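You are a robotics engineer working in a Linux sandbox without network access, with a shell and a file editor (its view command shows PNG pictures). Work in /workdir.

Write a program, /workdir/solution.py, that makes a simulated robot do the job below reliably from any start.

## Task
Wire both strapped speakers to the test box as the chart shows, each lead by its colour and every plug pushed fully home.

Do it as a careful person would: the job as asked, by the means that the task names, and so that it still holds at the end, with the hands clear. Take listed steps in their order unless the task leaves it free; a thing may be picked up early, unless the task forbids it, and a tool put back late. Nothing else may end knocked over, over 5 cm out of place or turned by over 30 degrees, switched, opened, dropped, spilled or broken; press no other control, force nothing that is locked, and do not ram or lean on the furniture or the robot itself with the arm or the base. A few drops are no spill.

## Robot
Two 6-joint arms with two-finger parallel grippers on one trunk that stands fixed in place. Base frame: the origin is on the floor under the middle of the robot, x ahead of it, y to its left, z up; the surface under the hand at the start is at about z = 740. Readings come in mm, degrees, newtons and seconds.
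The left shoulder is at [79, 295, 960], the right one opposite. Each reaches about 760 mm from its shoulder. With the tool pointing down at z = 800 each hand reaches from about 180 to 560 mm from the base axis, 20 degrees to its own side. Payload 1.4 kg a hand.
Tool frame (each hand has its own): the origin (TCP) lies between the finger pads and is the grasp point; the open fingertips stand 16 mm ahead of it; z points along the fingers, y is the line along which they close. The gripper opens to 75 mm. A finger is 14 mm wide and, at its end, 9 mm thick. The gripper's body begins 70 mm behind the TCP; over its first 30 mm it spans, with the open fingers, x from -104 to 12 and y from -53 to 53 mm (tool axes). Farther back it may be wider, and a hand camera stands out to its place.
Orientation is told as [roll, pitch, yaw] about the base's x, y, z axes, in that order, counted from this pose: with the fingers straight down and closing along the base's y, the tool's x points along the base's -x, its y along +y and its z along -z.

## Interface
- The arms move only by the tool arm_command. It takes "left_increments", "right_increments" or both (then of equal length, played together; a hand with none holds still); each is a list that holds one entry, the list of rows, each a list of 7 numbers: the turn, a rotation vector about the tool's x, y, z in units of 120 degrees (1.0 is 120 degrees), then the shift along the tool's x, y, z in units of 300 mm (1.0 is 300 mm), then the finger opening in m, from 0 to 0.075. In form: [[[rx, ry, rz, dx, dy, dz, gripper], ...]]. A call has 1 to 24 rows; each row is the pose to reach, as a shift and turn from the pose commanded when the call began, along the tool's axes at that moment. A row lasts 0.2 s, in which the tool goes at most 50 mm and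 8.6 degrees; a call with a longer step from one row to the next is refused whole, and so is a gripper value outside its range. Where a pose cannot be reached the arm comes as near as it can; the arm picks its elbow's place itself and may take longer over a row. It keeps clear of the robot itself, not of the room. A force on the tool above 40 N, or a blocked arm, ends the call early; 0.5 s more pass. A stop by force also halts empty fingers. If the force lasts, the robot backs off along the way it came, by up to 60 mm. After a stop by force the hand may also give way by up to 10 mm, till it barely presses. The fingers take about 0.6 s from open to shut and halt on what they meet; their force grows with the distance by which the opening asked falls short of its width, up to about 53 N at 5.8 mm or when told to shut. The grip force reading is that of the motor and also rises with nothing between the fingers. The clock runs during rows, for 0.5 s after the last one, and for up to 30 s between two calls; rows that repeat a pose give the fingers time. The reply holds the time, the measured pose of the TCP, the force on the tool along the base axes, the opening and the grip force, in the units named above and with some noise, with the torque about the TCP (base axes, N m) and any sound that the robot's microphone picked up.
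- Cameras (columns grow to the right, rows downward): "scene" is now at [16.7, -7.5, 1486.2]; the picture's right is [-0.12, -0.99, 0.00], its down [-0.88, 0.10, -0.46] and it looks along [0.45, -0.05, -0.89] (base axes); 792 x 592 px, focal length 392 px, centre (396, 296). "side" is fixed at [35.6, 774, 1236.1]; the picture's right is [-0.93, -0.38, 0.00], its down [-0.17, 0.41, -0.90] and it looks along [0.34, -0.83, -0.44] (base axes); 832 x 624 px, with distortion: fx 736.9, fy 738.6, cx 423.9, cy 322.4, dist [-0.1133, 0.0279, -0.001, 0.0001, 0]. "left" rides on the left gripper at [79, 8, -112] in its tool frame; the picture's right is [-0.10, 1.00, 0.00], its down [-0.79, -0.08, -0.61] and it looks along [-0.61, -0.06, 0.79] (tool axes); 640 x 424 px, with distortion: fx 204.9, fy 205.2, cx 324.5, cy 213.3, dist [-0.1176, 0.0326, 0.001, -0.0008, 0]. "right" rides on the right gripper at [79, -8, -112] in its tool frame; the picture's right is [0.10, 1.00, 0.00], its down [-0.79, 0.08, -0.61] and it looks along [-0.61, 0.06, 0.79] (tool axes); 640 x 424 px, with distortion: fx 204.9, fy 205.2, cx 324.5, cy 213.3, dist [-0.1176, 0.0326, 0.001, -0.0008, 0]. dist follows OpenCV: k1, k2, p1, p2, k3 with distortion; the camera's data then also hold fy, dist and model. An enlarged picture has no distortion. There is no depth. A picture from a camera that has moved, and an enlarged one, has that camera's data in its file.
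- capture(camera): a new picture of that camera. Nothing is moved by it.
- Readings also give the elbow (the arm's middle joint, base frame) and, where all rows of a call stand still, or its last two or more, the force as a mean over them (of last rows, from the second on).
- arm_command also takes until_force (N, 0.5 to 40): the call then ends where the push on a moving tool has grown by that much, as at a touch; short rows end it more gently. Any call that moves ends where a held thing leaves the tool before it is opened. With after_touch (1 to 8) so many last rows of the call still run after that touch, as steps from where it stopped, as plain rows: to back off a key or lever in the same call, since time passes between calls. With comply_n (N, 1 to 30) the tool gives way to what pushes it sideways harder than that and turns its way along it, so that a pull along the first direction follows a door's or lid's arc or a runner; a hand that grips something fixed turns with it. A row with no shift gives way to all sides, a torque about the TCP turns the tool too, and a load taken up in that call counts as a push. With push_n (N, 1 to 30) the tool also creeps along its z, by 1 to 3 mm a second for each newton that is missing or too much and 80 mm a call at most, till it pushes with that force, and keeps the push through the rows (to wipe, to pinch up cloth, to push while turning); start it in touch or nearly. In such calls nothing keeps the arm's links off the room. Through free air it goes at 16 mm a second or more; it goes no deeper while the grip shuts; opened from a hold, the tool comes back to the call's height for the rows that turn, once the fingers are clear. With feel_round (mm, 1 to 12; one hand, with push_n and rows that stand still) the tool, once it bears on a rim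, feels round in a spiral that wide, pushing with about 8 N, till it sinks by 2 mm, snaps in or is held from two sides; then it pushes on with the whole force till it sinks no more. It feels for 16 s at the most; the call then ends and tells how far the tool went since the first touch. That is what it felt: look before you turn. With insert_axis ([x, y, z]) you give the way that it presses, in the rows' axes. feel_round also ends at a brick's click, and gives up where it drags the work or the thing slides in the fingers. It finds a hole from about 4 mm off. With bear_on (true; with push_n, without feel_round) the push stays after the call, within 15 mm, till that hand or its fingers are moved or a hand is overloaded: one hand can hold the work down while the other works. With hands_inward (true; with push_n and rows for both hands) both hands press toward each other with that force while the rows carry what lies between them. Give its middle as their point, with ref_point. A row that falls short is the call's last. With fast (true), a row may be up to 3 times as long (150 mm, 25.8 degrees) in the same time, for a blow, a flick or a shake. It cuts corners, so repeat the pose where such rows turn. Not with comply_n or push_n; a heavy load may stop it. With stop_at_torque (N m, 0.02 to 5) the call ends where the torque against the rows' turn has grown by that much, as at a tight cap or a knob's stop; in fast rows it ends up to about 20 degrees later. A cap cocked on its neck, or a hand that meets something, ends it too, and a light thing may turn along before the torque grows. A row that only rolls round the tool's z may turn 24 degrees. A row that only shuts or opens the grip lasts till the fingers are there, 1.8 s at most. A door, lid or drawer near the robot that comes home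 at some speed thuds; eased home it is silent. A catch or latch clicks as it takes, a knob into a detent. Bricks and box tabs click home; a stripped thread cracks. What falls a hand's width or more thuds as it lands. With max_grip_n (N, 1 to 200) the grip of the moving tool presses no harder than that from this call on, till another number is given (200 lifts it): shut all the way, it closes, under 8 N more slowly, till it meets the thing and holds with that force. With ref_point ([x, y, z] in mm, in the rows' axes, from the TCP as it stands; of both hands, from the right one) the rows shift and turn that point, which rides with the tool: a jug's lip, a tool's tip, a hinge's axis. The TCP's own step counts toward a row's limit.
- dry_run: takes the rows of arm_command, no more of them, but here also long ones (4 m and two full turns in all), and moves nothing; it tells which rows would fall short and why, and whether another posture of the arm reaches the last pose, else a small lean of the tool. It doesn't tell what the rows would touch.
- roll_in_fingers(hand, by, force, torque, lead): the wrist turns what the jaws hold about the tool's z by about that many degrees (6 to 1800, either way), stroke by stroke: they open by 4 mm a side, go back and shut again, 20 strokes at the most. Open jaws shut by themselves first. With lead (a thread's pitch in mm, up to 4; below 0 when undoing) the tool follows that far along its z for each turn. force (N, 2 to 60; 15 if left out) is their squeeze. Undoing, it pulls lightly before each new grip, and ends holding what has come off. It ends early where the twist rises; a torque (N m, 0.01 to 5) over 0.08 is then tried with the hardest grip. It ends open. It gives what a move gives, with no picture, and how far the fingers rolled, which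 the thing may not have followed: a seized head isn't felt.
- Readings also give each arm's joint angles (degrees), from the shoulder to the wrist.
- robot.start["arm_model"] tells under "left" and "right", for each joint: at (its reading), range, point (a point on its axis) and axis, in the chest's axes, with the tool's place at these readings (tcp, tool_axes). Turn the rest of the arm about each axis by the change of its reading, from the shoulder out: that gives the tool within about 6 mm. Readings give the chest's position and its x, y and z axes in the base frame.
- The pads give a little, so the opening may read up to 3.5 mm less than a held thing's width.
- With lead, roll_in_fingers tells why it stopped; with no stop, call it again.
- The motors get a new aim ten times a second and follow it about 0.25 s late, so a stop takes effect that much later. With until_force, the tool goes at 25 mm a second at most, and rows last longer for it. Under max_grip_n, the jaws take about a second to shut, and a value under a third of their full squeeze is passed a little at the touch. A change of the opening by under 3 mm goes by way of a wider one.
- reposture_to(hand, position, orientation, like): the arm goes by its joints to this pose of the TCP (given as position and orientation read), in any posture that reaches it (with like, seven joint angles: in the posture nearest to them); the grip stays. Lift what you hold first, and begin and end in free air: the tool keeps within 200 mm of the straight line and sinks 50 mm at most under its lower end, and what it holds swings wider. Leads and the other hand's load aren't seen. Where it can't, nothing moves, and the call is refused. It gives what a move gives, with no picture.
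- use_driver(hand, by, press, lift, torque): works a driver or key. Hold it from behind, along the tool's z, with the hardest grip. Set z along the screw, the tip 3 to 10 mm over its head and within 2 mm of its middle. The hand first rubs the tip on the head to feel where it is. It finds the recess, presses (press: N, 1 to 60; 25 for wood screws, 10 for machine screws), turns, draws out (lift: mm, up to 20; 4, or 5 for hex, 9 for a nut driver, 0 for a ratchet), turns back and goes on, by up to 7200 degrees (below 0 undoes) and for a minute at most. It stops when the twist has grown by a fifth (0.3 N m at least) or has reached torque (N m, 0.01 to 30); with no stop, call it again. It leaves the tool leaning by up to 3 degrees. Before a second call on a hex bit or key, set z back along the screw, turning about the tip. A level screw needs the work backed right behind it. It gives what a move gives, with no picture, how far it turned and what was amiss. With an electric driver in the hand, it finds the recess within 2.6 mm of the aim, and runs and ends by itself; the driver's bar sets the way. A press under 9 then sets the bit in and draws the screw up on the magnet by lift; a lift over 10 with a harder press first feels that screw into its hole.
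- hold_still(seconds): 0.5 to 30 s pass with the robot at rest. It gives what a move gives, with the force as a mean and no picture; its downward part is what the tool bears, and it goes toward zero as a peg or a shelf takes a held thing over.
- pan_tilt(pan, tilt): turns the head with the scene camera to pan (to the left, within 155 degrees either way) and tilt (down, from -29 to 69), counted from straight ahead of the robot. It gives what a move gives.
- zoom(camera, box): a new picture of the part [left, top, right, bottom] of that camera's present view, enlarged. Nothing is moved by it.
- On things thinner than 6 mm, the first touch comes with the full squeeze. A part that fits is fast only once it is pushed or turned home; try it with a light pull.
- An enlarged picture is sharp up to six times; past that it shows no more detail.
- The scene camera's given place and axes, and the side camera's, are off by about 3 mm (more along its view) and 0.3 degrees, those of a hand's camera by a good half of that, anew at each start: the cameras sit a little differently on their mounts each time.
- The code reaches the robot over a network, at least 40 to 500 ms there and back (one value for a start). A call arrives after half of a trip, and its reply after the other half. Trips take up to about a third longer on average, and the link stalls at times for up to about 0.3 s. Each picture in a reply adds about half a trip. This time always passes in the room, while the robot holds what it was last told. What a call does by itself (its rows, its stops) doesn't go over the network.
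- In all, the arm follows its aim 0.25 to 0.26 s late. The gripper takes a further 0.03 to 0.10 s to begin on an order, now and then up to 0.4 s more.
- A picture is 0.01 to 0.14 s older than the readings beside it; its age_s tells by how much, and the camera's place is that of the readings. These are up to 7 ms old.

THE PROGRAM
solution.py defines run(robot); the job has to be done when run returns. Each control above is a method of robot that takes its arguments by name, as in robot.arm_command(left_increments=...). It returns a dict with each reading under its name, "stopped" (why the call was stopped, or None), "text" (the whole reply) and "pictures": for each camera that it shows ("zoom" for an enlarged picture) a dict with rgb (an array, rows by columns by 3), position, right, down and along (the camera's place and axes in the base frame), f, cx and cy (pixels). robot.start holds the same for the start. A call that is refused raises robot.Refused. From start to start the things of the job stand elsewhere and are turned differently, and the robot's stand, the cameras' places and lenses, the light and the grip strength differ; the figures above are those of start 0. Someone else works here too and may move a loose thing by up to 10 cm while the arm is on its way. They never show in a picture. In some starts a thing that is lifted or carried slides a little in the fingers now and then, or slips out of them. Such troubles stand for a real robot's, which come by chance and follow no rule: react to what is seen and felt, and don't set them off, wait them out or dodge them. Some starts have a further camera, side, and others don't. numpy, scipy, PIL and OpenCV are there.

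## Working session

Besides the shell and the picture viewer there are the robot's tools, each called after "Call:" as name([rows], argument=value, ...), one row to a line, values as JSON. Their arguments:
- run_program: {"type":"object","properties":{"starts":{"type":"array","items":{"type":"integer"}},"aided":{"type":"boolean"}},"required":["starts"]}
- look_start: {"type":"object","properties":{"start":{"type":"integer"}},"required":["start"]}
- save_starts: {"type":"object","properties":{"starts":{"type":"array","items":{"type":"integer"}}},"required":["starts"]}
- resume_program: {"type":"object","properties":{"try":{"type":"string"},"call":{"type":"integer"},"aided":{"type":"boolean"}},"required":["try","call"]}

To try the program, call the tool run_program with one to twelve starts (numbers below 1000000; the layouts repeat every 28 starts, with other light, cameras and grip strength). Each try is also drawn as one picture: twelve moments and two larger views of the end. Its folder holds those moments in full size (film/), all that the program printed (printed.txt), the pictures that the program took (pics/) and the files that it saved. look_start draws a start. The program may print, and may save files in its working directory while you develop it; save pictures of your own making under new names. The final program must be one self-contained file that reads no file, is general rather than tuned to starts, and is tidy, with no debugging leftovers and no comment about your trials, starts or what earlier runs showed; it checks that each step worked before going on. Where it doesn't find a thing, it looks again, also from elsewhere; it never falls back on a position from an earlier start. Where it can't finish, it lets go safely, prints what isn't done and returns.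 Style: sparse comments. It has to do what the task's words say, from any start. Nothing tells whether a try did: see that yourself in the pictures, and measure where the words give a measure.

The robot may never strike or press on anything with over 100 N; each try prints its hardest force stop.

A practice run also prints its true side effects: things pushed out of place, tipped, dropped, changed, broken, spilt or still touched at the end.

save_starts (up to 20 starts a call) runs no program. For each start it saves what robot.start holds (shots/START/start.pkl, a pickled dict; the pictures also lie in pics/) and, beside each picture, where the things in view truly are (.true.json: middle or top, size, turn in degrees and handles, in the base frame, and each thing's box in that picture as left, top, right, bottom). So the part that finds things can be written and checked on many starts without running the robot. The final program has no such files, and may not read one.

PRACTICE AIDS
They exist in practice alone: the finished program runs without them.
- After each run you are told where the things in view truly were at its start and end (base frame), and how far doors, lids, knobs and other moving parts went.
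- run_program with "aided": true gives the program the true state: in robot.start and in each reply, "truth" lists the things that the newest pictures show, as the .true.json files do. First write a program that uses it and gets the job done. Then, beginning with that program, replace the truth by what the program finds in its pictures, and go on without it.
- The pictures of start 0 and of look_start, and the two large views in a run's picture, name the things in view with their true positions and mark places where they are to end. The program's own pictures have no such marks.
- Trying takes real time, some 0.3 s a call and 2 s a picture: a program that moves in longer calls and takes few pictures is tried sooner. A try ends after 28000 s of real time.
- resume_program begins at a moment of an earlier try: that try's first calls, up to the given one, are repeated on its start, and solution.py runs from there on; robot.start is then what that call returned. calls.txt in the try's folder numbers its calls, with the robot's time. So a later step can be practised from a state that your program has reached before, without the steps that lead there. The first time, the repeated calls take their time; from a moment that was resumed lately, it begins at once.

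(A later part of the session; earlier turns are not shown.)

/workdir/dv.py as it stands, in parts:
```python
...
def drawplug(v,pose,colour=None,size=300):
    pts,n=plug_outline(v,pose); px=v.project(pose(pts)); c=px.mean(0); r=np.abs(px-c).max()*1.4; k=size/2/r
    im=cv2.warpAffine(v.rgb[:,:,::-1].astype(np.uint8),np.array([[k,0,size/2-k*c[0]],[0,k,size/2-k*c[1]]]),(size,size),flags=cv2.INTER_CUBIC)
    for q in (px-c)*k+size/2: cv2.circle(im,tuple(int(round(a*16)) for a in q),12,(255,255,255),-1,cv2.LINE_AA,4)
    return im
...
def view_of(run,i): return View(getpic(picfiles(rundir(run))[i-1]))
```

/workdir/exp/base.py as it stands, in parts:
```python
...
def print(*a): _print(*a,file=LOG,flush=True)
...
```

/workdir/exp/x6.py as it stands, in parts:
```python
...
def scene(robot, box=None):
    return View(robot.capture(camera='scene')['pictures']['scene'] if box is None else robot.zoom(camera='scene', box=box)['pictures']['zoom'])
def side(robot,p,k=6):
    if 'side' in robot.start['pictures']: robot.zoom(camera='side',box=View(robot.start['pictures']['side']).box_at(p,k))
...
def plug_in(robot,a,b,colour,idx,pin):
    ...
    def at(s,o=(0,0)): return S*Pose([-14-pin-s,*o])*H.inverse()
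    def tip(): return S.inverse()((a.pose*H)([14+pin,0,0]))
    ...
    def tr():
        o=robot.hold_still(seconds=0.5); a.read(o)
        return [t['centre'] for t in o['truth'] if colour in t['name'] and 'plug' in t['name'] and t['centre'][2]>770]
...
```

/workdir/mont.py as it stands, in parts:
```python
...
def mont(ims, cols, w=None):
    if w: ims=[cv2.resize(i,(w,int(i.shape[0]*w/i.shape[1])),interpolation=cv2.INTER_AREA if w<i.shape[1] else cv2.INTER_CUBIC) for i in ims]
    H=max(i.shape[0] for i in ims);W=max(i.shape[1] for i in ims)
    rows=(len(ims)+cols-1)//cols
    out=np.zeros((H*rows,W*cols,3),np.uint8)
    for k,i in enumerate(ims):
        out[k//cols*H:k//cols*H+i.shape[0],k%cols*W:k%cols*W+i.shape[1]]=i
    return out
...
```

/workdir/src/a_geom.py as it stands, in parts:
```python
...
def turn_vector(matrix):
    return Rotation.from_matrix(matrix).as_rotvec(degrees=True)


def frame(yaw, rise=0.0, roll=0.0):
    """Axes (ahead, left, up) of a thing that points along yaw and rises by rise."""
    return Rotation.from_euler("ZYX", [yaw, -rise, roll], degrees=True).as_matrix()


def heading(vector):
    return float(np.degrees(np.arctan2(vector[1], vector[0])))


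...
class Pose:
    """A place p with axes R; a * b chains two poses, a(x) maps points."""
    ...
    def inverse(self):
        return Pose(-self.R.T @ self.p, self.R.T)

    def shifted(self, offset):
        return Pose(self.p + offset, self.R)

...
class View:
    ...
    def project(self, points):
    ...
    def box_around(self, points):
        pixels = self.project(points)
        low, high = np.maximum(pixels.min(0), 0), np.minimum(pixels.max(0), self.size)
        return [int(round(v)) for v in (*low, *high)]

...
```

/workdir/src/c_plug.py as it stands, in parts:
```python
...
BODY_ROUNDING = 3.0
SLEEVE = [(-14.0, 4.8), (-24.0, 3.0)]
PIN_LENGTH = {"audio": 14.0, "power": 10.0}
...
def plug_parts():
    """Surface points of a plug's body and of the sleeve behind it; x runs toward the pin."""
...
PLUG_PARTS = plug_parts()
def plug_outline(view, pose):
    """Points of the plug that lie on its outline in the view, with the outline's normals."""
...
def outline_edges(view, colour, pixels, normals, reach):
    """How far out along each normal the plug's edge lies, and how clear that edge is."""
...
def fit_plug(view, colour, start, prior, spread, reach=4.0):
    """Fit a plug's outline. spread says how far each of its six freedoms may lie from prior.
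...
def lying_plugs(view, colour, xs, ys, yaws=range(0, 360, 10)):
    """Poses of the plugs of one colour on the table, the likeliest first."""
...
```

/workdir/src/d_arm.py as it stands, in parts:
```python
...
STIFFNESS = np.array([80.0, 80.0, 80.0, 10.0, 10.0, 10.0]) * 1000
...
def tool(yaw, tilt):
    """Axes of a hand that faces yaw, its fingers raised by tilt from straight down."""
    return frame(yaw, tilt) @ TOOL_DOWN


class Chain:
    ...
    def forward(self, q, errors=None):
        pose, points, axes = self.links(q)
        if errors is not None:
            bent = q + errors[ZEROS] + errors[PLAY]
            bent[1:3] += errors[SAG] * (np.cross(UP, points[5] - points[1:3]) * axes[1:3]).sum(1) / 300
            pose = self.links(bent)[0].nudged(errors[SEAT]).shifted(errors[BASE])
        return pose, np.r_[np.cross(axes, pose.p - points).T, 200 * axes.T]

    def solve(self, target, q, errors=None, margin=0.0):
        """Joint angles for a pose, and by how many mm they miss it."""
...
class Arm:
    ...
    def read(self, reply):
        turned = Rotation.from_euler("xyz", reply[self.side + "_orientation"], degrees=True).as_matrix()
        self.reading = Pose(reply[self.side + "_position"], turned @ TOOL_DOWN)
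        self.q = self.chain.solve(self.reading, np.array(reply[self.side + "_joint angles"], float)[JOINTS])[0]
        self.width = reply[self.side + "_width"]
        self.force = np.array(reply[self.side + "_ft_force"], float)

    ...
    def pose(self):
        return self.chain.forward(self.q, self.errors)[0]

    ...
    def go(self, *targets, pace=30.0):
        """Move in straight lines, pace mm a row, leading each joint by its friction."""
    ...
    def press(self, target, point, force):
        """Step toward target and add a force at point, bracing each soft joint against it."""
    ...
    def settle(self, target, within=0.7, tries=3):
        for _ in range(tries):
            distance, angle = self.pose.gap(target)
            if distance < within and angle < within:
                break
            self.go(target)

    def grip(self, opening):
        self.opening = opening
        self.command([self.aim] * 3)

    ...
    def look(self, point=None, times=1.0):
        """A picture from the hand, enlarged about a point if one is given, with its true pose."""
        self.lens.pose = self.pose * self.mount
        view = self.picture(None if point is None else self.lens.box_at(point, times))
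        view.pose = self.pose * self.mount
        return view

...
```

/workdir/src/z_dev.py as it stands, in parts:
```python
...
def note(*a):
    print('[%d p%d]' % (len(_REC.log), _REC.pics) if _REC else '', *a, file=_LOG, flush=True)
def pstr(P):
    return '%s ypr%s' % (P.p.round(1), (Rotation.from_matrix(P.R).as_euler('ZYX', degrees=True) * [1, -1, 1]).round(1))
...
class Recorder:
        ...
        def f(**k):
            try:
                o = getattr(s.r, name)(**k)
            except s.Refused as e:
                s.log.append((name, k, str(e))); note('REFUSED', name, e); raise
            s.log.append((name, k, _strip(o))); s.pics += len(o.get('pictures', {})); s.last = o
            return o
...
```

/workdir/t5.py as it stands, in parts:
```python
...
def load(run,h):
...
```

```bash
cd /workdir; cat exp/x6.py src/z_dev.py build.py dv.py pics.py
```

```text
TILT=46
def grip_pose(tilt=TILT): return Pose([-16.5*tilt/46, 0, 10.3], tool(0, tilt))
def scene(robot, box=None):
    return View(robot.capture(camera='scene')['pictures']['scene'] if box is None else robot.zoom(camera='scene', box=box)['pictures']['zoom'])
def side(robot,p,k=6):
    if 'side' in robot.start['pictures']: robot.zoom(camera='side',box=View(robot.start['pictures']['side']).box_at(p,k))
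def park(a): a.go(Pose([250, a.sign*450, 1020], tool(0,0)), pace=40)
def sight(a,b,reach=30):
    v=a.look(); m=match_sockets(v,b,reach)
    note('sockets',[int(i) for i,_,_ in m])
    if m: a.learn(v,np.array([b.socket(i) for i,_,_ in m]),np.array([p for _,p,_ in m]),0.35)
def setup(robot):
    A={s:Arm(robot,s) for s in ('left','right')}
    for a in A.values(): park(a)
    robot.pan_tilt(pan=0,tilt=60)
    s=scene(robot); allv=scene(robot,s.box_around([[150,430,740],[150,-430,740],[700,0,800]]))
    b=find_bench(allv)
    b=refine_bench(b,[scene(robot,s.box_at(b.pose([0,y,0]),2000/s.f[0])) for y in (0,250,-270)])
    note('bench',pstr(b.pose),b.along)
    return A,s,allv,b
def calibrate(a,b):
    a.opening=0.
    for x,y,z,yaw,tilt in ((-130,170,110,0,30),(-120,60,60,-50,30),(-70,90,50,0,40),(-70,230,50,-10,40)):
        a.go(b.pose*Pose([x,a.sign*y,z],tool(a.sign*yaw,tilt))); sight(a,b)
def pick(a,colour,plug):
    a.opening=34.
    g=plug*grip_pose()
    a.go(Pose(np.r_[a.pose.p[:2],850],a.pose.R), g.shifted([0,0,85]), g.shifted([0,0,45]))
    for hz,times,r in ((20,2.5,20.),(0,4,8.)):
        v=a.look(plug.p,times); y=heading(plug.R[:,0])
        c=lying_plugs(v,colour,np.arange(-r-10,r+10)+plug.p[0],np.arange(-r-10,r+10)+plug.p[1],np.arange(y-20,y+21,10))
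        p=c[0][1] if c else plug
        q,sh=fit_plug(v,colour,p,p,[8,8,5,3,3,15],2.5); note('plug',pstr(q),sh,c and c[0][0])
        plug=Pose(q.p,frame(heading(q.R[:,0]))); g=plug*grip_pose()
        if hz: a.go(g.shifted([0,0,hz]))
    a.settle(g.shifted([0,0,14]),1.0)
    a.go(g,pace=10); a.settle(g,1.0,1)
    v=a.look(plug.p,5); q,sh=fit_plug(v,colour,plug,plug,[4,4,4,3,3,5],2.5); note('plug low',pstr((a.pose*grip_pose().inverse()).inverse()*q),sh)
    a.grip(0.); a.go(g.shifted([0,0,20]),g.shifted([0,0,75]))
def held(a,colour,guess):
    v=a.look((a.pose*guess).p,5); p=a.pose*guess
    q,sh=fit_plug(v,colour,p,a.pose*grip_pose().inverse(),[5,3,5,1,1,1],3)
    note('held',pstr((a.pose*grip_pose().inverse()).inverse()*q),round(sh,2))
    return a.pose.inverse()*q
def plug_in(robot,a,b,colour,idx,pin):
    H=grip_pose().inverse(); S=Pose(b.socket(idx),b.pose.R)
    def at(s,o=(0,0)): return S*Pose([-14-pin-s,*o])*H.inverse()
    def tip(): return S.inverse()((a.pose*H)([14+pin,0,0]))
    a.go(at(40).shifted([0,0,40]),at(40)); sight(a,b,20); H=held(a,colour,H)
    a.go(at(34,(0,-10))); sight(a,b,10); v=a.look(S.p,5); d=fit_disc(v,S.p,S.R,DISC_SIGN[idx],least=0.4); note('disc',d and (d[0]-S.p,d[1]))
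    if d: S=Pose(d[0],S.R)
    rng=np.random.default_rng(idx)
    offs=[(0,0)]
    for k,o in enumerate(offs):
        a.go(at(20,o),pace=8); a.go(at(12,o),pace=4); sight(a,b,10); tr=[]
        for s in (7,3,0.5,-2,-4):
            a.go(at(s,o),pace=2); tr.append(tip())
        note('TRY',colour,o,' '.join(str(t.round(1)) for t in tr))
    def tr():
        o=robot.hold_still(seconds=0.5); a.read(o)
        return [t['centre'] for t in o['truth'] if colour in t['name'] and 'plug' in t['name'] and t['centre'][2]>770]
    F=0
    for k in range(12):
        t=tip(); o=a.press(at(-t[0],t[1:]),(a.pose*H)([14+pin,0,0]),S.R[:,0]*2); F+=2
        side(robot,S.p)
        note('PUSH',F,tip(),pstr(a.pose*H),a.force,tr())
        if o['stopped']: break
    ax=a.aim.R.T@S.R[:,0]
    for n in (12,20,28):
        o=robot.arm_command(**{a.side+'_increments':[[[0,0,0,0,0,0,0]]*12]},push_n=n,insert_axis=[float(x) for x in ax]); a.read(o); a.aim=a.reading
        side(robot,S.p); note('PUSHN',n,tip(),pstr(a.pose*H),a.force,tr(),o['stopped'])
    a.opening=26.
    o=robot.reposture_to(hand=a.side,position=o[a.side+'_position'],orientation=o[a.side+'_orientation']); a.read(o); a.aim=a.reading; note('REPOST',tip(),pstr(a.pose*H),a.force,tr())
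    a.grip(26.); P=a.pose
    a.go(P.shifted([-15,0,25]),P.shifted([-40,0,70])); a.look(b.socket(idx),4); side(robot,b.socket(idx))
def experiment(robot):
    A,s,allv,b=setup(robot)
    for sd,colour,idx,pin in (('left','blue',2,14),('right','yellow',9,10)):
        a=A[sd]
        c=lying_plugs(allv,colour,np.arange(150,b.pose.p[0]),np.arange(-450.,450))
        p=min((p for _,p in c),key=lambda p:p.p[0]); p=fit_plug(allv,colour,p,p,[3,3,.1,.1,.1,15],2.5)[0]; note(colour,pstr(p))
        calibrate(a,b)
        P=Pose(p.p,frame(heading(p.R[:,0])+a.sign*90))*Pose([25,0,25],tool(0,0)); a.opening=70.; a.go(P.shifted([0,0,70]),P); a.look(p.p,4)
        pick(a,colour,p); plug_in(robot,a,b,colour,idx,pin); a.go(a.pose.shifted([0,0,80])); park(a)
        scene(robot,s.box_at(b.socket(idx),6))



# ---- dev only
import pickle, os, sys, time, traceback
np.set_printoptions(precision=2, suppress=True, linewidth=250)
_LOG = open('log.txt', 'w') if os.path.exists('.link') else sys.stdout
_REC = None
def note(*a):
    print('[%d p%d]' % (len(_REC.log), _REC.pics) if _REC else '', *a, file=_LOG, flush=True)
def pstr(P):
    return '%s ypr%s' % (P.p.round(1), (Rotation.from_matrix(P.R).as_euler('ZYX', degrees=True) * [1, -1, 1]).round(1))
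def note_move(arm, reply, options):
    lag = arm.chain.solve(arm.aim, arm.q)[0] - arm.q
    _REC.moves.append((len(_REC.log), arm.side, arm.q, lag, arm.force, reply[arm.side + '_ft_torque'], arm.chain.forward(arm.q)[1]))
    P = arm.pose
    extra = [l for l in reply['text'].split('\n') if not l.startswith(('left', 'right', 'chest', 'time_s', 'head', 'truth'))]
    note('  mv', arm.side[0], pstr(Pose(P.p, P.R @ TOOL_DOWN)), 'lag', lag, 'F', arm.force, 'w', arm.width, reply['stopped'] or '', options or '', ' | '.join(extra)[:400])
def _strip(o):
    o = dict(o)
    o['pictures'] = {k: {a: b for a, b in p.items() if a != 'rgb'} for k, p in o.get('pictures', {}).items()}
    return o
class Recorder:
    def __init__(s, robot):
        s.r = robot; s.start = robot.start; s.Refused = robot.Refused; s.log = []; s.pics = 0; s.moves = []; s.last = robot.start
    def __getattr__(s, name):
        def f(**k):
            try:
                o = getattr(s.r, name)(**k)
            except s.Refused as e:
                s.log.append((name, k, str(e))); note('REFUSED', name, e); raise
            s.log.append((name, k, _strip(o))); s.pics += len(o.get('pictures', {})); s.last = o
            return o
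        return f
_run = run
def run(robot):
    global _REC
    _REC = Recorder(robot); t = time.time(); c = time.process_time()
    try:
        globals().get('experiment', _run)(_REC)
    except Exception:
        note(traceback.format_exc()); print('CRASH', traceback.format_exc()[-300:])
    finally:
        note('END real %.0f cpu %.0f sim %s' % (time.time() - t, time.process_time() - c, _REC.last.get('time_s')))
        if os.path.exists('.link'): pickle.dump((_strip(robot.start), _REC.log, _REC.moves), open('rec.pkl', 'wb'))
import sys,glob
mode=sys.argv[1]
t=''.join(open(f).read() for f in sorted(glob.glob('/workdir/src/[a-y]_*.py')))
if mode=='final':
    t=''.join(l for l in t.splitlines(True) if not l.rstrip().endswith('#dev')).rstrip()+'\n'
else:
    t+=open('/workdir/src/z_dev.py').read()
    if mode!='dev': t+=open(f'/workdir/exp/{mode}.py').read()
compile(t,'s','exec')
open('/workdir/solution.py','w').write(t); print(len(t.splitlines()),'lines')
import glob as _g
for _f in sorted(_g.glob('/workdir/src/[a-y]_*.py')): exec(compile(open(_f).read(),_f,'exec'))
import pickle,glob,time,sys,os,json
from mont import mont,lab,plot
np.set_printoptions(precision=2,suppress=True,linewidth=200)
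def drawplug(v,pose,colour=None,size=300):
    pts,n=plug_outline(v,pose); px=v.project(pose(pts)); c=px.mean(0); r=np.abs(px-c).max()*1.4; k=size/2/r
    im=cv2.warpAffine(v.rgb[:,:,::-1].astype(np.uint8),np.array([[k,0,size/2-k*c[0]],[0,k,size/2-k*c[1]]]),(size,size),flags=cv2.INTER_CUBIC)
    for q in (px-c)*k+size/2: cv2.circle(im,tuple(int(round(a*16)) for a in q),12,(255,255,255),-1,cv2.LINE_AA,4)
    return im
if os.path.exists('viz/a.png'): os.remove('viz/a.png')
def rundir(run): return sorted(glob.glob('runs/*'))[-1] if run=='-' else sorted(glob.glob('runs/'+run+'*'))[0]
def picfiles(d): return [f for f in sorted(glob.glob(d+'/pics/*.png'),key=lambda f:int(os.path.basename(f).split('_')[0])) if not os.path.basename(f).startswith('000')]
def getpic(f):
    j=json.load(open(f[:-4]+'.json')); j['rgb']=cv2.imread(f)[:,:,::-1].copy(); return j
def view_of(run,i): return View(getpic(picfiles(rundir(run))[i-1]))
# pics.py RUN|- "indices (1-based, as p in log)" cols w
from mont import *
import glob,os
if os.path.exists("viz/a.png"): os.remove("viz/a.png")
run=sys.argv[1]
run=sorted(glob.glob('runs/*'))[-1] if run=='-' else glob.glob('runs/'+run+'*')[0]
F=[f for f in sorted(glob.glob(run+'/pics/*.png'),key=lambda f:int(os.path.basename(f).split('_')[0])) if not os.path.basename(f).startswith('000')]
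sel=eval(sys.argv[2]); cols=int(sys.argv[3]); w=int(sys.argv[4])
cv2.imwrite('viz/a.png',mont([lab(cv2.imread(F[i-1 if i>0 else i]),f'p{i}') for i in sel],cols,w))
```

View /workdir/start0/pics/000_scene.png

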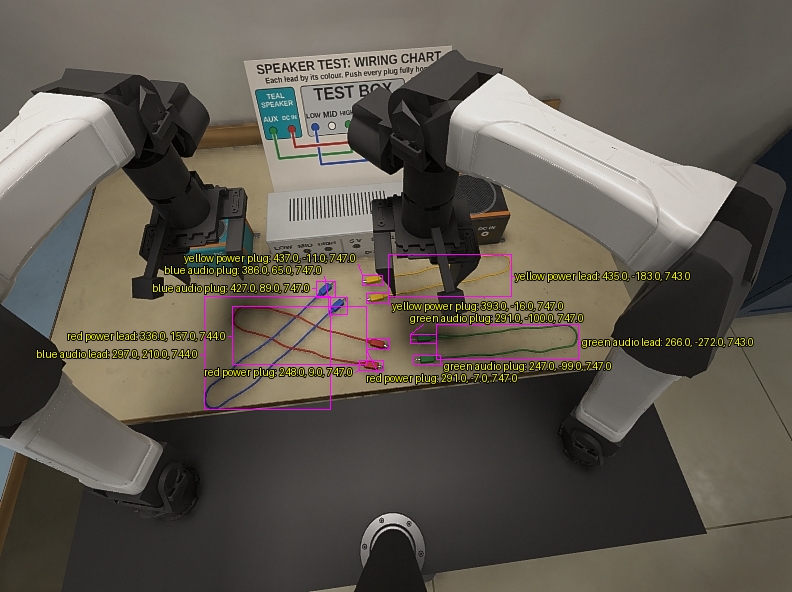

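```bash
cd /workdir; cat runs/015_start0/log.txt | grep -v "  mv\|learn\|sockets" | cut -c1-260; python pics.py 015 "[10,35,26,27,52,55]" 3 500; python - <<'E'
import json
j=json.load(open('/workdir/shots/0/pics/000_scene.true.json')) if __import__('os').path.exists('/workdir/shots/0/pics/000_scene.true.json') else None
print(json.dumps(j)[:3000])
E
ls shots/0 shots/0/pics
```

```text
[8 p5] bench [499.8  50.2 787.5] ypr[-0.1 -0.   0. ] [ 298.12  242.03  120.     75.     30.    -30.    -75.   -120.   -249.57 -309.46]
[8 p5] blue [384.3  73.  747. ] ypr[-49.6  -0.    0. ]
[20 p11] plug [385.1  70.5 748.2] ypr[-48.7  -2.   -0.5] 1.0 0.93
[22 p12] plug [384.1  69.  749.1] ypr[-48.9  -2.2  -0.5] 1.0 0.889344
[28 p13] plug low [-0.   1.7  0.9] ypr[ 0.6 -2.3 -0.2] 0.85
[33 p15] held [ 2.6 -0.1  0.5] ypr[-0.6 -1.2  0.7] 0.72
[36 p17] disc (array([0.  , 0.68, 0.82]), np.float64(8.070037720519817))
[44 p18] TRY blue (0, 0) [-9.   0.1 -1.8] [-2.8 -0.2 -0.9] [-1.   0.2 -1. ] [ 1.5  0.2 -1.4] [ 4.6 -0.8  0. ]
[47 p19] PUSH 2 [ 6.31 -0.39  0.46] [478.3 170.5 788.7] ypr[ 0.1  0.3 -0. ] [-3.9  2.1 -0.9] [[476.0, 165.0, 788.0]]
[50 p20] PUSH 4 [6.83 0.19 1.13] [478.8 171.1 789.3] ypr[ 0.1  0.3 -0. ] [-6.8  0.8 -1.1] [[476.0, 165.0, 788.0]]
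[53 p21] PUSH 6 [ 8.25 -0.01  1.19] [480.2 170.9 789.3] ypr[ 0.1  0.5 -0.1] [-10.2   2.2   0. ] [[477.0, 165.0, 788.0]]
[56 p22] PUSH 8 [10.    0.23  1.52] [482.  171.1 789.7] ypr[0.1 0.2 0. ] [-11.9   1.8  -3. ] [[478.0, 165.0, 788.0]]
[59 p23] PUSH 10 [11.48  0.3   2.12] [483.4 171.2 790.4] ypr[-0.   0.2 -0.4] [-6.6  0.9 -0.7] [[480.0, 165.0, 789.0]]
[62 p24] PUSH 12 [10.8  -0.94 -0.17] [482.8 170.2 788.3] ypr[-0.4 -0.3 -0.2] [ 0.  -1.4 -0.1] [[481.0, 165.0, 788.0]]
[65 p25] PUSHN 12 [14.25 -0.04 -1.32] [486.3 171.3 788.5] ypr[-0.8 -3.1  1.3] [-18.1   1.6  11.4] [[483.0, 165.0, 789.0]] None
[68 p26] PUSHN 20 [19.64  0.48 -6.6 ] [491.8 172.  784.9] ypr[-1.2 -6.6  2.3] [-26.3   3.6  18.1] [[488.0, 165.0, 788.0]] None
[71 p27] PUSHN 28 [16.88 -0.73 -5.83] [489.1 170.7 786.3] ypr[-1.1 -7.9  2.6] [ 2.2 -2.4 -1.5] [[487.0, 165.0, 788.0]] stopped in row 2 (left hand): the force on the tool passed its limit at 40 N (the readings are from after the stop); the commanded pose is no
[73 p27] REPOST [16.71 -1.39 -5.76] [488.9 170.1 786.3] ypr[-1.1 -7.8  2.5] [-1.3 -0.8  0. ] [[487.0, 165.0, 788.0]]
[80 p30] yellow [393.3 -11.6 747. ] ypr[101.   0.  -0.]
[92 p36] plug [391.3  -8.7 746. ] ypr[96.9  0.4 -0.5] 0.9142857142857143 0.90698284
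[94 p37] plug [389.1  -6.7 746.4] ypr[96.9 -0.1  0.2] 1.0 0.94220215
[100 p38] plug low [-1.5  1.  -1.3] ypr[-0.1  0.3  0.3] 0.9391304347826087
[105 p40] held [-2.  -0.4 -0.9] ypr[ 0.4  0.2 -0.1] 0.7
[108 p42] disc (array([0.  , 0.66, 0.43]), np.float64(8.097919402943958))
[116 p43] TRY yellow (0, 0) [-7.1 -1.9  1. ] [-4.5 -1.2 -1.4] [0.9 0.5 0.7] [ 0.6 -0.6 -0.2] [ 3.2  1.  -0.5]
[119 p44] PUSH 2 [4.22 0.13 0.37] [ 479.6 -258.4  788.4] ypr[-0.1 -0.3 -0. ] [-5.8 -0.3  0.1] [[478.0, -265.0, 788.0]]
[122 p45] PUSH 4 [ 5.82 -0.13  0.9 ] [ 481.2 -258.6  788.8] ypr[-0.2  0.1 -0. ] [-2.5  0.8  2.4] [[479.0, -265.0, 788.0]]
[125 p46] PUSH 6 [ 6.58 -0.1   1.11] [ 482.  -258.5  788.9] ypr[-0.3  0.3 -0. ] [-7.8 -0.3  2. ] [[479.0, -265.0, 788.0]]
[128 p47] PUSH 8 [7.71 0.23 1.34] [ 483.1 -258.3  789.1] ypr[-0.   0.5 -0.1] [-8.  -0.4  4.4] [[480.0, -265.0, 788.0]]
[131 p48] PUSH 10 [ 8.59 -0.59  1.88] [ 484.  -259.1  789.7] ypr[-0.2  0.3 -0.1] [-9.9 -0.4  3.3] [[481.0, -265.0, 788.0]]
[134 p49] PUSH 12 [ 9.81 -0.69  2.33] [ 485.2 -259.2  790.1] ypr[-0.2  0.4 -0.1] [-16.6  -0.1  -1. ] [[481.0, -265.0, 788.0]]
[137 p50] PUSH 14 [6.99 0.38 0.1 ] [ 482.4 -258.2  788.2] ypr[-0.  -0.4  0.2] [-0.4  1.4 -0.1] [[481.0, -265.0, 788.0]]
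[140 p51] PUSHN 12 [10.77 -0.01 -1.38] [ 486.2 -258.5  787.8] ypr[-0.1 -3.  -0.2] [-19.7  -0.7  11.6] [[484.0, -265.0, 789.0]] None
[143 p52] PUSHN 20 [10.05 -0.17 -2.27] [ 485.6 -258.7  787.9] ypr[ 0.  -5.3 -0.3] [-29.3  -1.9  19.2] [[483.0, -265.0, 790.0]] None
[146 p53] PUSHN 28 [ 7.38  0.63 -1.3 ] [ 483.  -258.   789.5] ypr[ 0.2 -6.9 -0.2] [ 2.4  1.  -0.6] [[482.0, -265.0, 790.0]] stopped in row 3 (right hand): the force on the tool passed its limit at 40 N (the readings are from after the stop); the commanded pose
[148 p53] REPOST [ 7.37  1.08 -1.2 ] [ 483.  -257.6  789.6] ypr[ 0.3 -6.9 -0.2] [ 0.  -0.6 -0.3] [[482.0, -265.0, 790.0]]
[155 p56] END real 239 cpu 15 sim None
{"time_s": 0.0, "things": [{"name": "green audio lead", "centre": [266.0, -272.0, 743.0], "corners": [[291.0, -124.0, 747.0], [247.0, -123.0, 747.0], [249.0, -404.0, 742.0], [281.0, -407.0, 742.0]], "top_z": 747.0, "box": [436, 324, 578, 359]}, {"name": "green audio plug", "centre": [247.0, -99.0, 747.0], "size": [14.0, 14.0, 52.0], "yaw": -56.0, "tilt": 90, "foot_top_z": [740.0, 754.0], "box": [413, 355, 440, 364]}, {"name": "green audio plug", "centre": [291.0, -100.0, 747.0], "size": [14.0, 14.0, 52.0], "yaw": -56.0, "tilt": 90, "foot_top_z": [740.0, 754.0], "box": [410, 334, 436, 343]}, {"name": "blue audio lead", "centre": [297.0, 210.0, 744.0], "corners": [[228.0, 324.0, 742.0], [202.0, 305.0, 742.0], [370.0, 83.0, 748.0], [411.0, 107.0, 747.0]], "top_z": 749.0, "box": [204, 296, 330, 409]}, {"name": "blue audio plug", "centre": [386.0, 65.0, 747.0], "size": [14.0, 14.0, 52.0], "yaw": -49.0, "tilt": 88, "foot_top_z": [739.0, 756.0], "box": [328, 297, 347, 314]}, {"name": "blue audio plug", "centre": [427.0, 89.0, 747.0], "size": [14.0, 14.0, 52.0], "yaw": 110.0, "tilt": 90, "foot_top_z": [740.0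, 754.0], "box": [316, 281, 335, 297]}, {"name": "red power lead", "centre": [336.0, 157.0, 744.0], "corners": [[372.0, 281.0, 742.0], [254.0, 29.0, 747.0], [299.0, 13.0, 747.0], [407.0, 267.0, 742.0]], "top_z": 747.0, "box": [232, 306, 366, 364]}, {"name": "red power plug", "centre": [248.0, 9.0, 747.0], "size": [14.0, 14.0, 48.0], "yaw": -59.0, "tilt": 90, "foot_top_z": [740.0, 754.0], "box": [359, 360, 383, 370]}, {"name": "red power plug", "centre": [291.0, -7.0, 747.0], "size": [14.0, 14.0, 48.0], "yaw": 173.0, "tilt": 90, "foot_top_z": [740.0, 754.0], "box": [366, 338, 389, 349]}, {"name": "yellow power lead", "centre": [435.0, -183.0, 743.0], "corners": [[440.0, -33.0, 747.0], [396.0, -38.0, 747.0], [436.0, -315.0, 742.0], [467.0, -314.0, 742.0]], "top_z": 747.0, "box": [388, 254, 511, 296]}, {"name": "yellow power plug", "centre": [393.0, -16.0, 747.0], "size": [14.0, 14.0, 48.0], "yaw": 111.0, "tilt": 90, "foot_top_z": [740.0, 754.0], "box": [366, 293, 388, 303]}, {"name": "yellow power plug", "centre": [437.0, -11.0, 747.0], "size": [14.0, 14.0, 48.0], "yaw": 142.0, "tilt": 90, "foot_top_z": [740.0, 754.0], "box": [362, 275, 382, 285]}]}
shots/0:
pics
start.pkl

shots/0/pics:
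000_left.json
000_left.png
000_left.true.json
000_right.json
000_right.png
000_right.true.json
000_scene.json
000_scene.png
000_scene.true.json
000_side.json
000_side.png
000_side.true.json
```

View /workdir/viz/a.png

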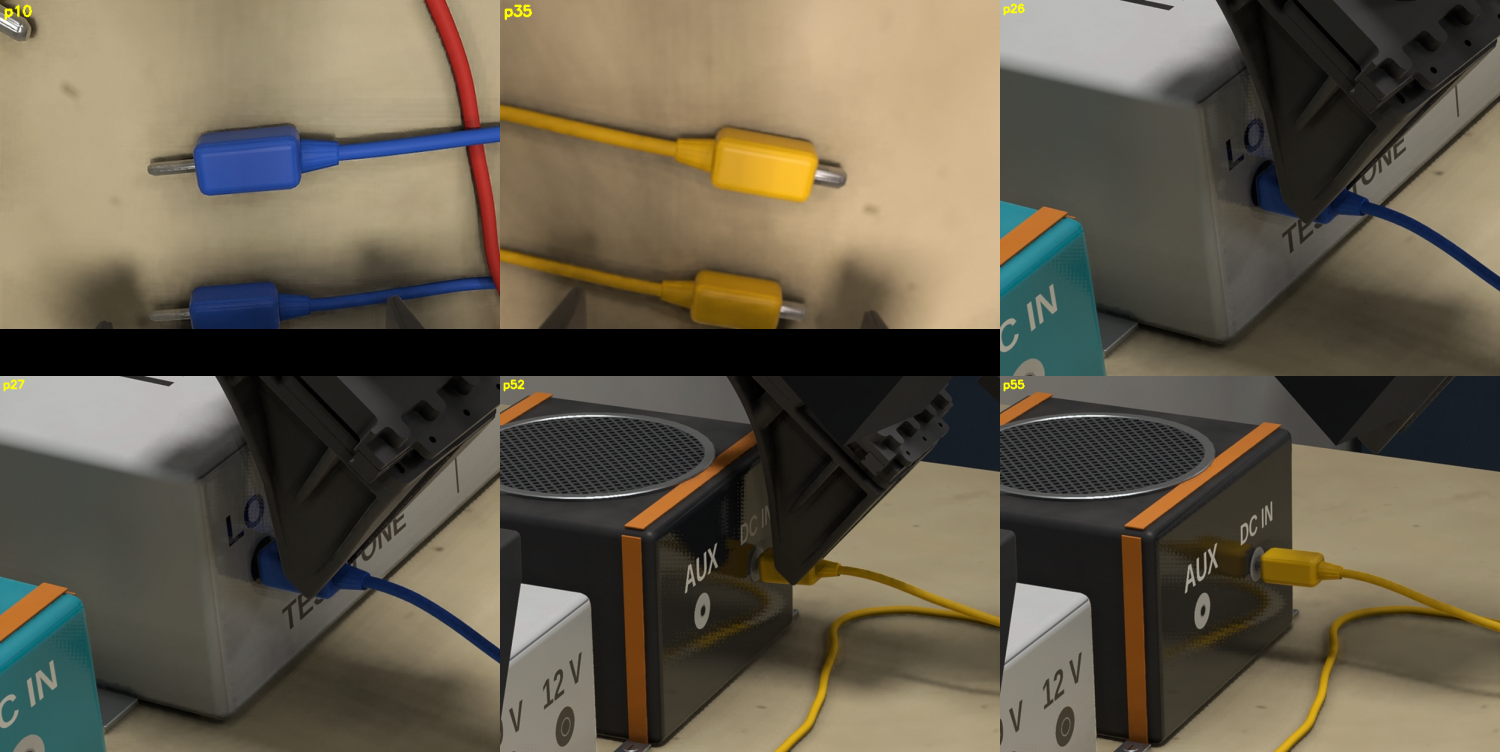

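```bash
cd /workdir; cat > t12.py <<'E'
exec(open('dv.py').read())
import scipy.optimize as so
sets=[('blue',10,[384.3,73,747],-49.6),('yellow',35,[393.3,-11.6,747],101),('blue',11,[385,70,747],-49),('yellow',36,[391,-9,747],97),('blue',12,[384,69,747],-49),('yellow',37,[389,-7,747],97),('blue',13,[384,69,747],-49),('yellow',38,[389,-7,747],97)]
data=[]
for col,i,p,y in sets:
    v=view_of('015',i)
    c=lying_plugs(v,col,np.arange(-45.,45)+p[0],np.arange(-45.,45)+p[1],np.arange(y-20,y+21,10))
    c=[(s,q) for s,q in c]
    if not c: print('none',i); continue
    q=min((q for _,q in c),key=lambda q:np.linalg.norm(v.project(q.p)-v.size/2))
    q,sh=fit_plug(v,col,q,q,[20,20,20,5,5,15],3); print(i,q.p,sh); data.append((col,v,q))
def cost(par,show=False):
    global BODY,BODY_ROUNDING,SLEEVE,PLUG_PARTS
    BODY=np.array([par[0],7,7]); BODY_ROUNDING=par[1]; SLEEVE=[(-par[0],par[2]),(-par[0]-10,par[3])]; PLUG_PARTS=plug_parts()
    tot=[];ims=[]
    for col,v,q in data:
        q2,sh=fit_plug(v,col,q,q,[20,20,20,5,5,15],1.0)
        pts,n=plug_outline(v,q2); px=v.project(q2(pts)); o,c=outline_edges(v,col,px,n,2.5)
        per=v.f[0]/np.linalg.norm(q2.p-v.pose.p)
        e=np.minimum((o/per)**2,0.4**2); tot.append((e*c).sum()/c.sum())
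        if show: print(Rotation.from_matrix(q2.R).as_euler('ZYX',degrees=True).round(1),q2.p.round(1),np.sqrt(tot[-1]).round(3)); ims.append(drawplug(v,q2,size=380))
    if show: cv2.imwrite('viz/a.png',mont(ims,4,380))
    return np.sqrt(np.mean(tot))
print(cost([14,3,4.8,3],True))
r=so.minimize(cost,[14,2.5,4.5,3],method='Nelder-Mead',options=dict(maxfev=90,initial_simplex=np.array([14,2.5,4.5,3])+np.r_[np.zeros((1,4)),np.diag([-.7,.5,.4,.4])]))
print(r.x,r.fun); cost(r.x,True)
E
time python t12.py
```

```text
10 [385.98  62.24 744.81] 0.8604651162790697
35 [397.49 -12.73 735.95] 0.9457364341085271
11 [387.23  59.3  750.98] 1.0
36 [398.1   -6.59 743.35] 0.8952380952380953
12 [385.64  57.76 751.19] 1.0
37 [395.15  -4.34 743.72] 1.0
13 [385.68  61.07 751.5 ] 0.8333333333333334
38 [395.22  -6.25 744.55] 0.923728813559322
[-50.3  -2.1  -9.8] [387.1  62.5 741.6] 0.144
[99.8  1.7 10.5] [397.8 -12.5 735.1] 0.113
[-48.    1.   -0.6] [387.1  59.4 751.1] 0.066
[98.1  0.8 -3.4] [398.1  -6.5 743.3] 0.153
[-48.2   1.1  -0.5] [385.6  57.8 751.2] 0.059
[98.1  1.4 -2.6] [395.2  -4.4 743.7] 0.063
[-48.2   1.5  -0.9] [385.7  61.  751.5] 0.072
[97.9  1.  -2.8] [395.   -5.3 744.3] 0.046
0.09742040035196431
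[13.83  3.1   4.29  2.76] 0.08557302569634417
[-49.3   1.1  -2.3] [385.4  61.9 747. ] 0.108
[99.7  2.4  2.6] [395.7 -13.7 741.4] 0.082
[-48.    0.4  -0.7] [386.8  59.8 751.3] 0.064
[98.2  0.4 -3.4] [398.3  -7.5 743.8] 0.147
[-48.2   0.8  -0.6] [385.2  58.3 751.4] 0.06
[98.1  1.  -2.8] [395.2  -4.8 743.8] 0.061
[-48.1   1.3  -0.8] [385.4  61.4 751.6] 0.071
[97.9  0.8 -2.8] [395.1  -5.8 744.4] 0.046
real	0m26.012s
user	0m25.816s
sys	0m0.256s
```

View /workdir/viz/a.png

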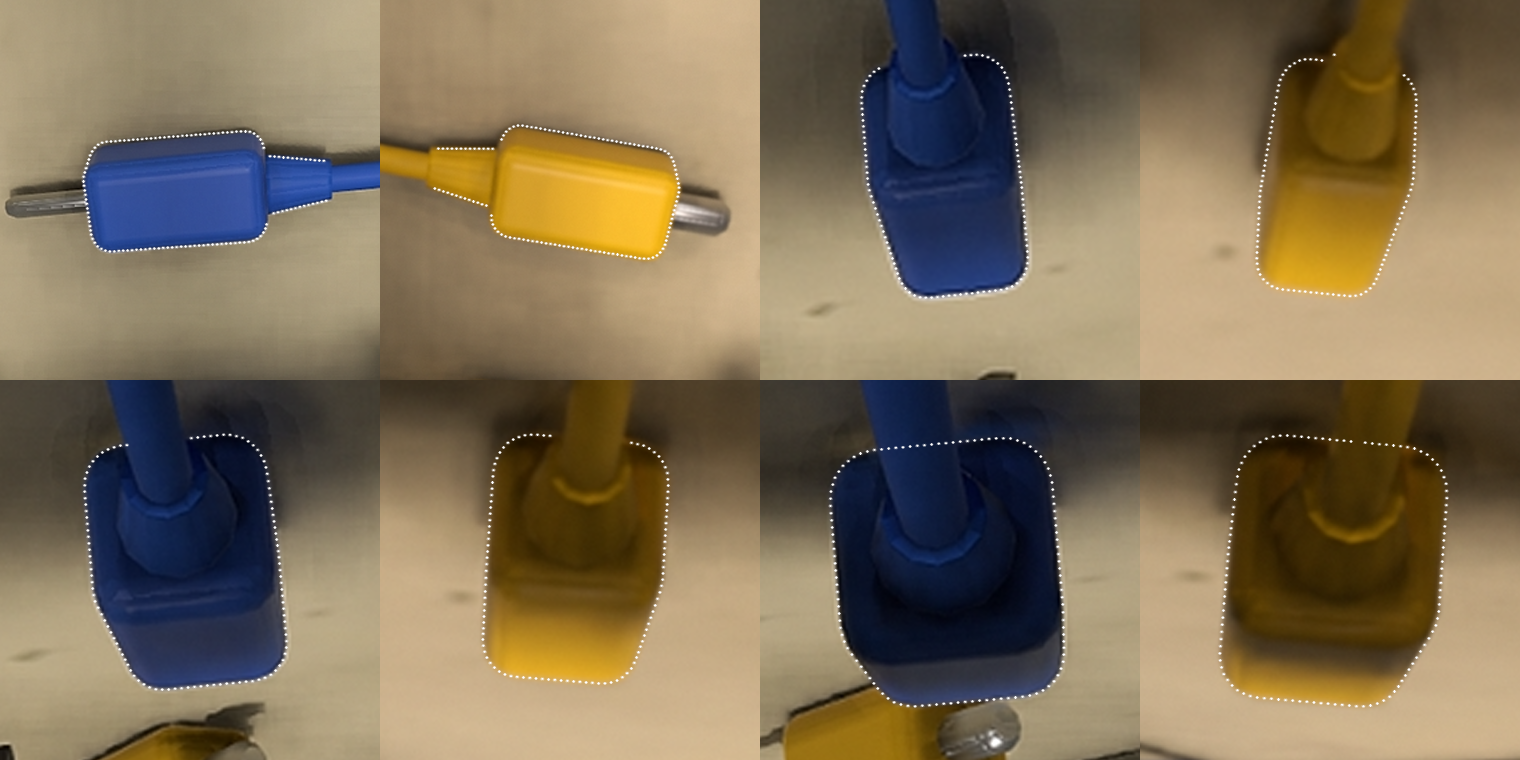

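```bash
cd /workdir; sed -i 's/SLEEVE = \[(-14.0, 4.8), (-24.0, 3.0)\]/SLEEVE = [(-14.0, 4.4), (-24.0, 2.8)]/' src/c_plug.py
python - <<'E'
t=open('/workdir/exp/x6.py').read()
i=t.index("    F=0\n"); j=t.index("    a.opening=26.")
new='''    def ff(F):
        pose,J=a.chain.forward(a.q,a.errors); f=S.R[:,0]*F
        return np.degrees(np.r_[f,np.cross((a.pose*H)([14+pin,0,0])-pose.p,f)/200]@J/STIFFNESS)
    def unload():
        o=robot.hold_still(seconds=0.5)
        o=robot.reposture_to(hand=a.side,position=o[a.side+'_position'],orientation=o[a.side+'_orientation'],like=o[a.side+'_joint angles']); a.read(o); a.aim=a.reading; note('REPOST',tip(),pstr(a.pose*H),a.force,tr())
    for k in range(3):
        t=tip(); o=a.press(at(-t[0],t[1:]),(a.pose*H)([14+pin,0,0]),S.R[:,0]*2.5)
        note('PUSH',tip(),pstr(a.pose*H),a.force,tr())
    done=7.5
    if tilt!=46:
        unload(); a.grip(22.); plug=a.pose*H; g=Pose([-18.5,0,9],tool(0,tilt)); P=S*Pose([tip()[0]-14-pin,0,0])
        a.go(P*g,pace=5); a.settle(P*g,0.7,2); side(robot,S.p); a.grip(0.); H=g.inverse(); done=0
        note('REGRASP',tip(),pstr(a.pose*H),a.force,tr(),a.width)
    for n in (8,12,16,20,24):
        q=a.chain.solve(a.aim,a.q)[0]; dF=max(n*share-done,0); done+=dF
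        aims=[a.chain.forward(q+ff(dF)*min(1,(k+1)/5))[0] for k in range(12)]
        ax=a.aim.R.T@S.R[:,0]
        base=a.aim
        steps=[base.inverse()*x for x in aims]
        rows=[[*map(float,turn_vector(s.R)/120),*map(float,(s.p-ax*(s.p@ax))/300),0.] for s in steps]
        o=robot.arm_command(**{a.side+'_increments':[rows]},push_n=n,insert_axis=[float(x) for x in ax]); a.read(o); a.aim=a.reading if o['stopped'] else aims[-1]
        side(robot,S.p); note('PUSHN',n,tip(),pstr(a.pose*H),a.force,tr(),o['stopped'],[l for l in o['text'].split('\\n') if not l.startswith(('left','right','chest','time_s','head','truth'))])
        if o['stopped']: break
    unload()
'''
k=t.index("    a.grip(26.); P=a.pose")
t=t[:i]+new+t[k:]
t=t.replace("def plug_in(robot,a,b,colour,idx,pin):","def plug_in(robot,a,b,colour,idx,pin,share,tilt):")
t=t.replace("for sd,colour,idx,pin in (('left','blue',2,14),('right','yellow',9,10)):","for sd,colour,idx,pin,share,tilt in (('left','blue',2,14,1.0,46),('right','yellow',9,10,1.0,46),('right','yellow',7,10,.5,58),('left','red',1,10,.5,46)):")
t=t.replace("plug_in(robot,a,b,colour,idx,pin);","plug_in(robot,a,b,colour,idx,pin,share,tilt);")
t=t.replace("        P=Pose(p.p,frame(heading(p.R[:,0])+a.sign*90))*Pose([25,0,25],tool(0,0)); a.opening=70.; a.go(P.shifted([0,0,70]),P); a.look(p.p,4)\n","")
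t=t.replace("        c=lying_plugs(allv,colour,np.arange(150,b.pose.p[0]),np.arange(-450.,450))","        allv=scene(robot,s.box_around([[150,430,740],[150,-430,740],[700,0,800]])); c=lying_plugs(allv,colour,np.arange(150,b.pose.p[0]-30),np.arange(-450.,450))")
t=t.replace("p=min((p for _,p in c),key=lambda p:p.p[0]);","p=min((p for _,p in c),key=lambda p:p.p[0]*(-1 if colour=='red' else 1));")
open('/workdir/exp/x7.py','w').write(t)
E
python build.py x7
```

```text
781 lines
```

Call:
run_program(starts=[0], aided=true)

```text
start 0: the program ran to its end; ended at 390 s after 270 calls; force stops 4, the hardest at 40 N; side effects: none; picture: runs/016_start0/film.png
truly, at the start (base frame, mm): green audio lead middle [266.0, -272.0, 743.0]; green audio plug middle [247.0, -99.0, 747.0], turned -56.0 degrees; green audio plug middle [291.0, -100.0, 747.0], turned -56.0 degrees; blue audio lead middle [297.0, 210.0, 744.0]; blue audio plug middle [386.0, 65.0, 747.0], turned -49.0 degrees; blue audio plug middle [427.0, 89.0, 747.0], turned 110.0 degrees; red power lead middle [336.0, 157.0, 744.0]; red power plug middle [248.0, 9.0, 747.0], turned -59.0 degrees; red power plug middle [291.0, -7.0, 747.0], turned 173.0 degrees; yellow power lead middle [435.0, -183.0, 743.0]; yellow power plug middle [393.0, -16.0, 747.0], turned 111.0 degrees; yellow power plug middle [437.0, -11.0, 747.0], turned 142.0 degrees
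truly, at the end (base frame, mm): green audio lead middle [266.0, -272.0, 743.0]; green audio plug middle [247.0, -99.0, 747.0], turned -56.0 degrees; green audio plug middle [291.0, -100.0, 747.0], turned -56.0 degrees; blue audio lead middle [326.0, 213.0, 750.0]; blue audio plug middle [488.0, 165.0, 788.0], turned -84.0 degrees; blue audio plug middle [429.0, 89.0, 747.0], turned -12.0 degrees; red power lead middle [362.0, 215.0, 754.0]; red power plug middle [255.0, 25.0, 747.0], turned 33.0 degrees; red power plug middle [485.0, 287.0, 789.0], turned -2.0 degrees; yellow power lead middle [415.0, -244.0, 756.0]; yellow power plug middle [485.0, -265.0, 788.0], turned 169.0 degrees; yellow power plug middle [485.0, -75.0, 787.0], turned -34.0 degrees
```

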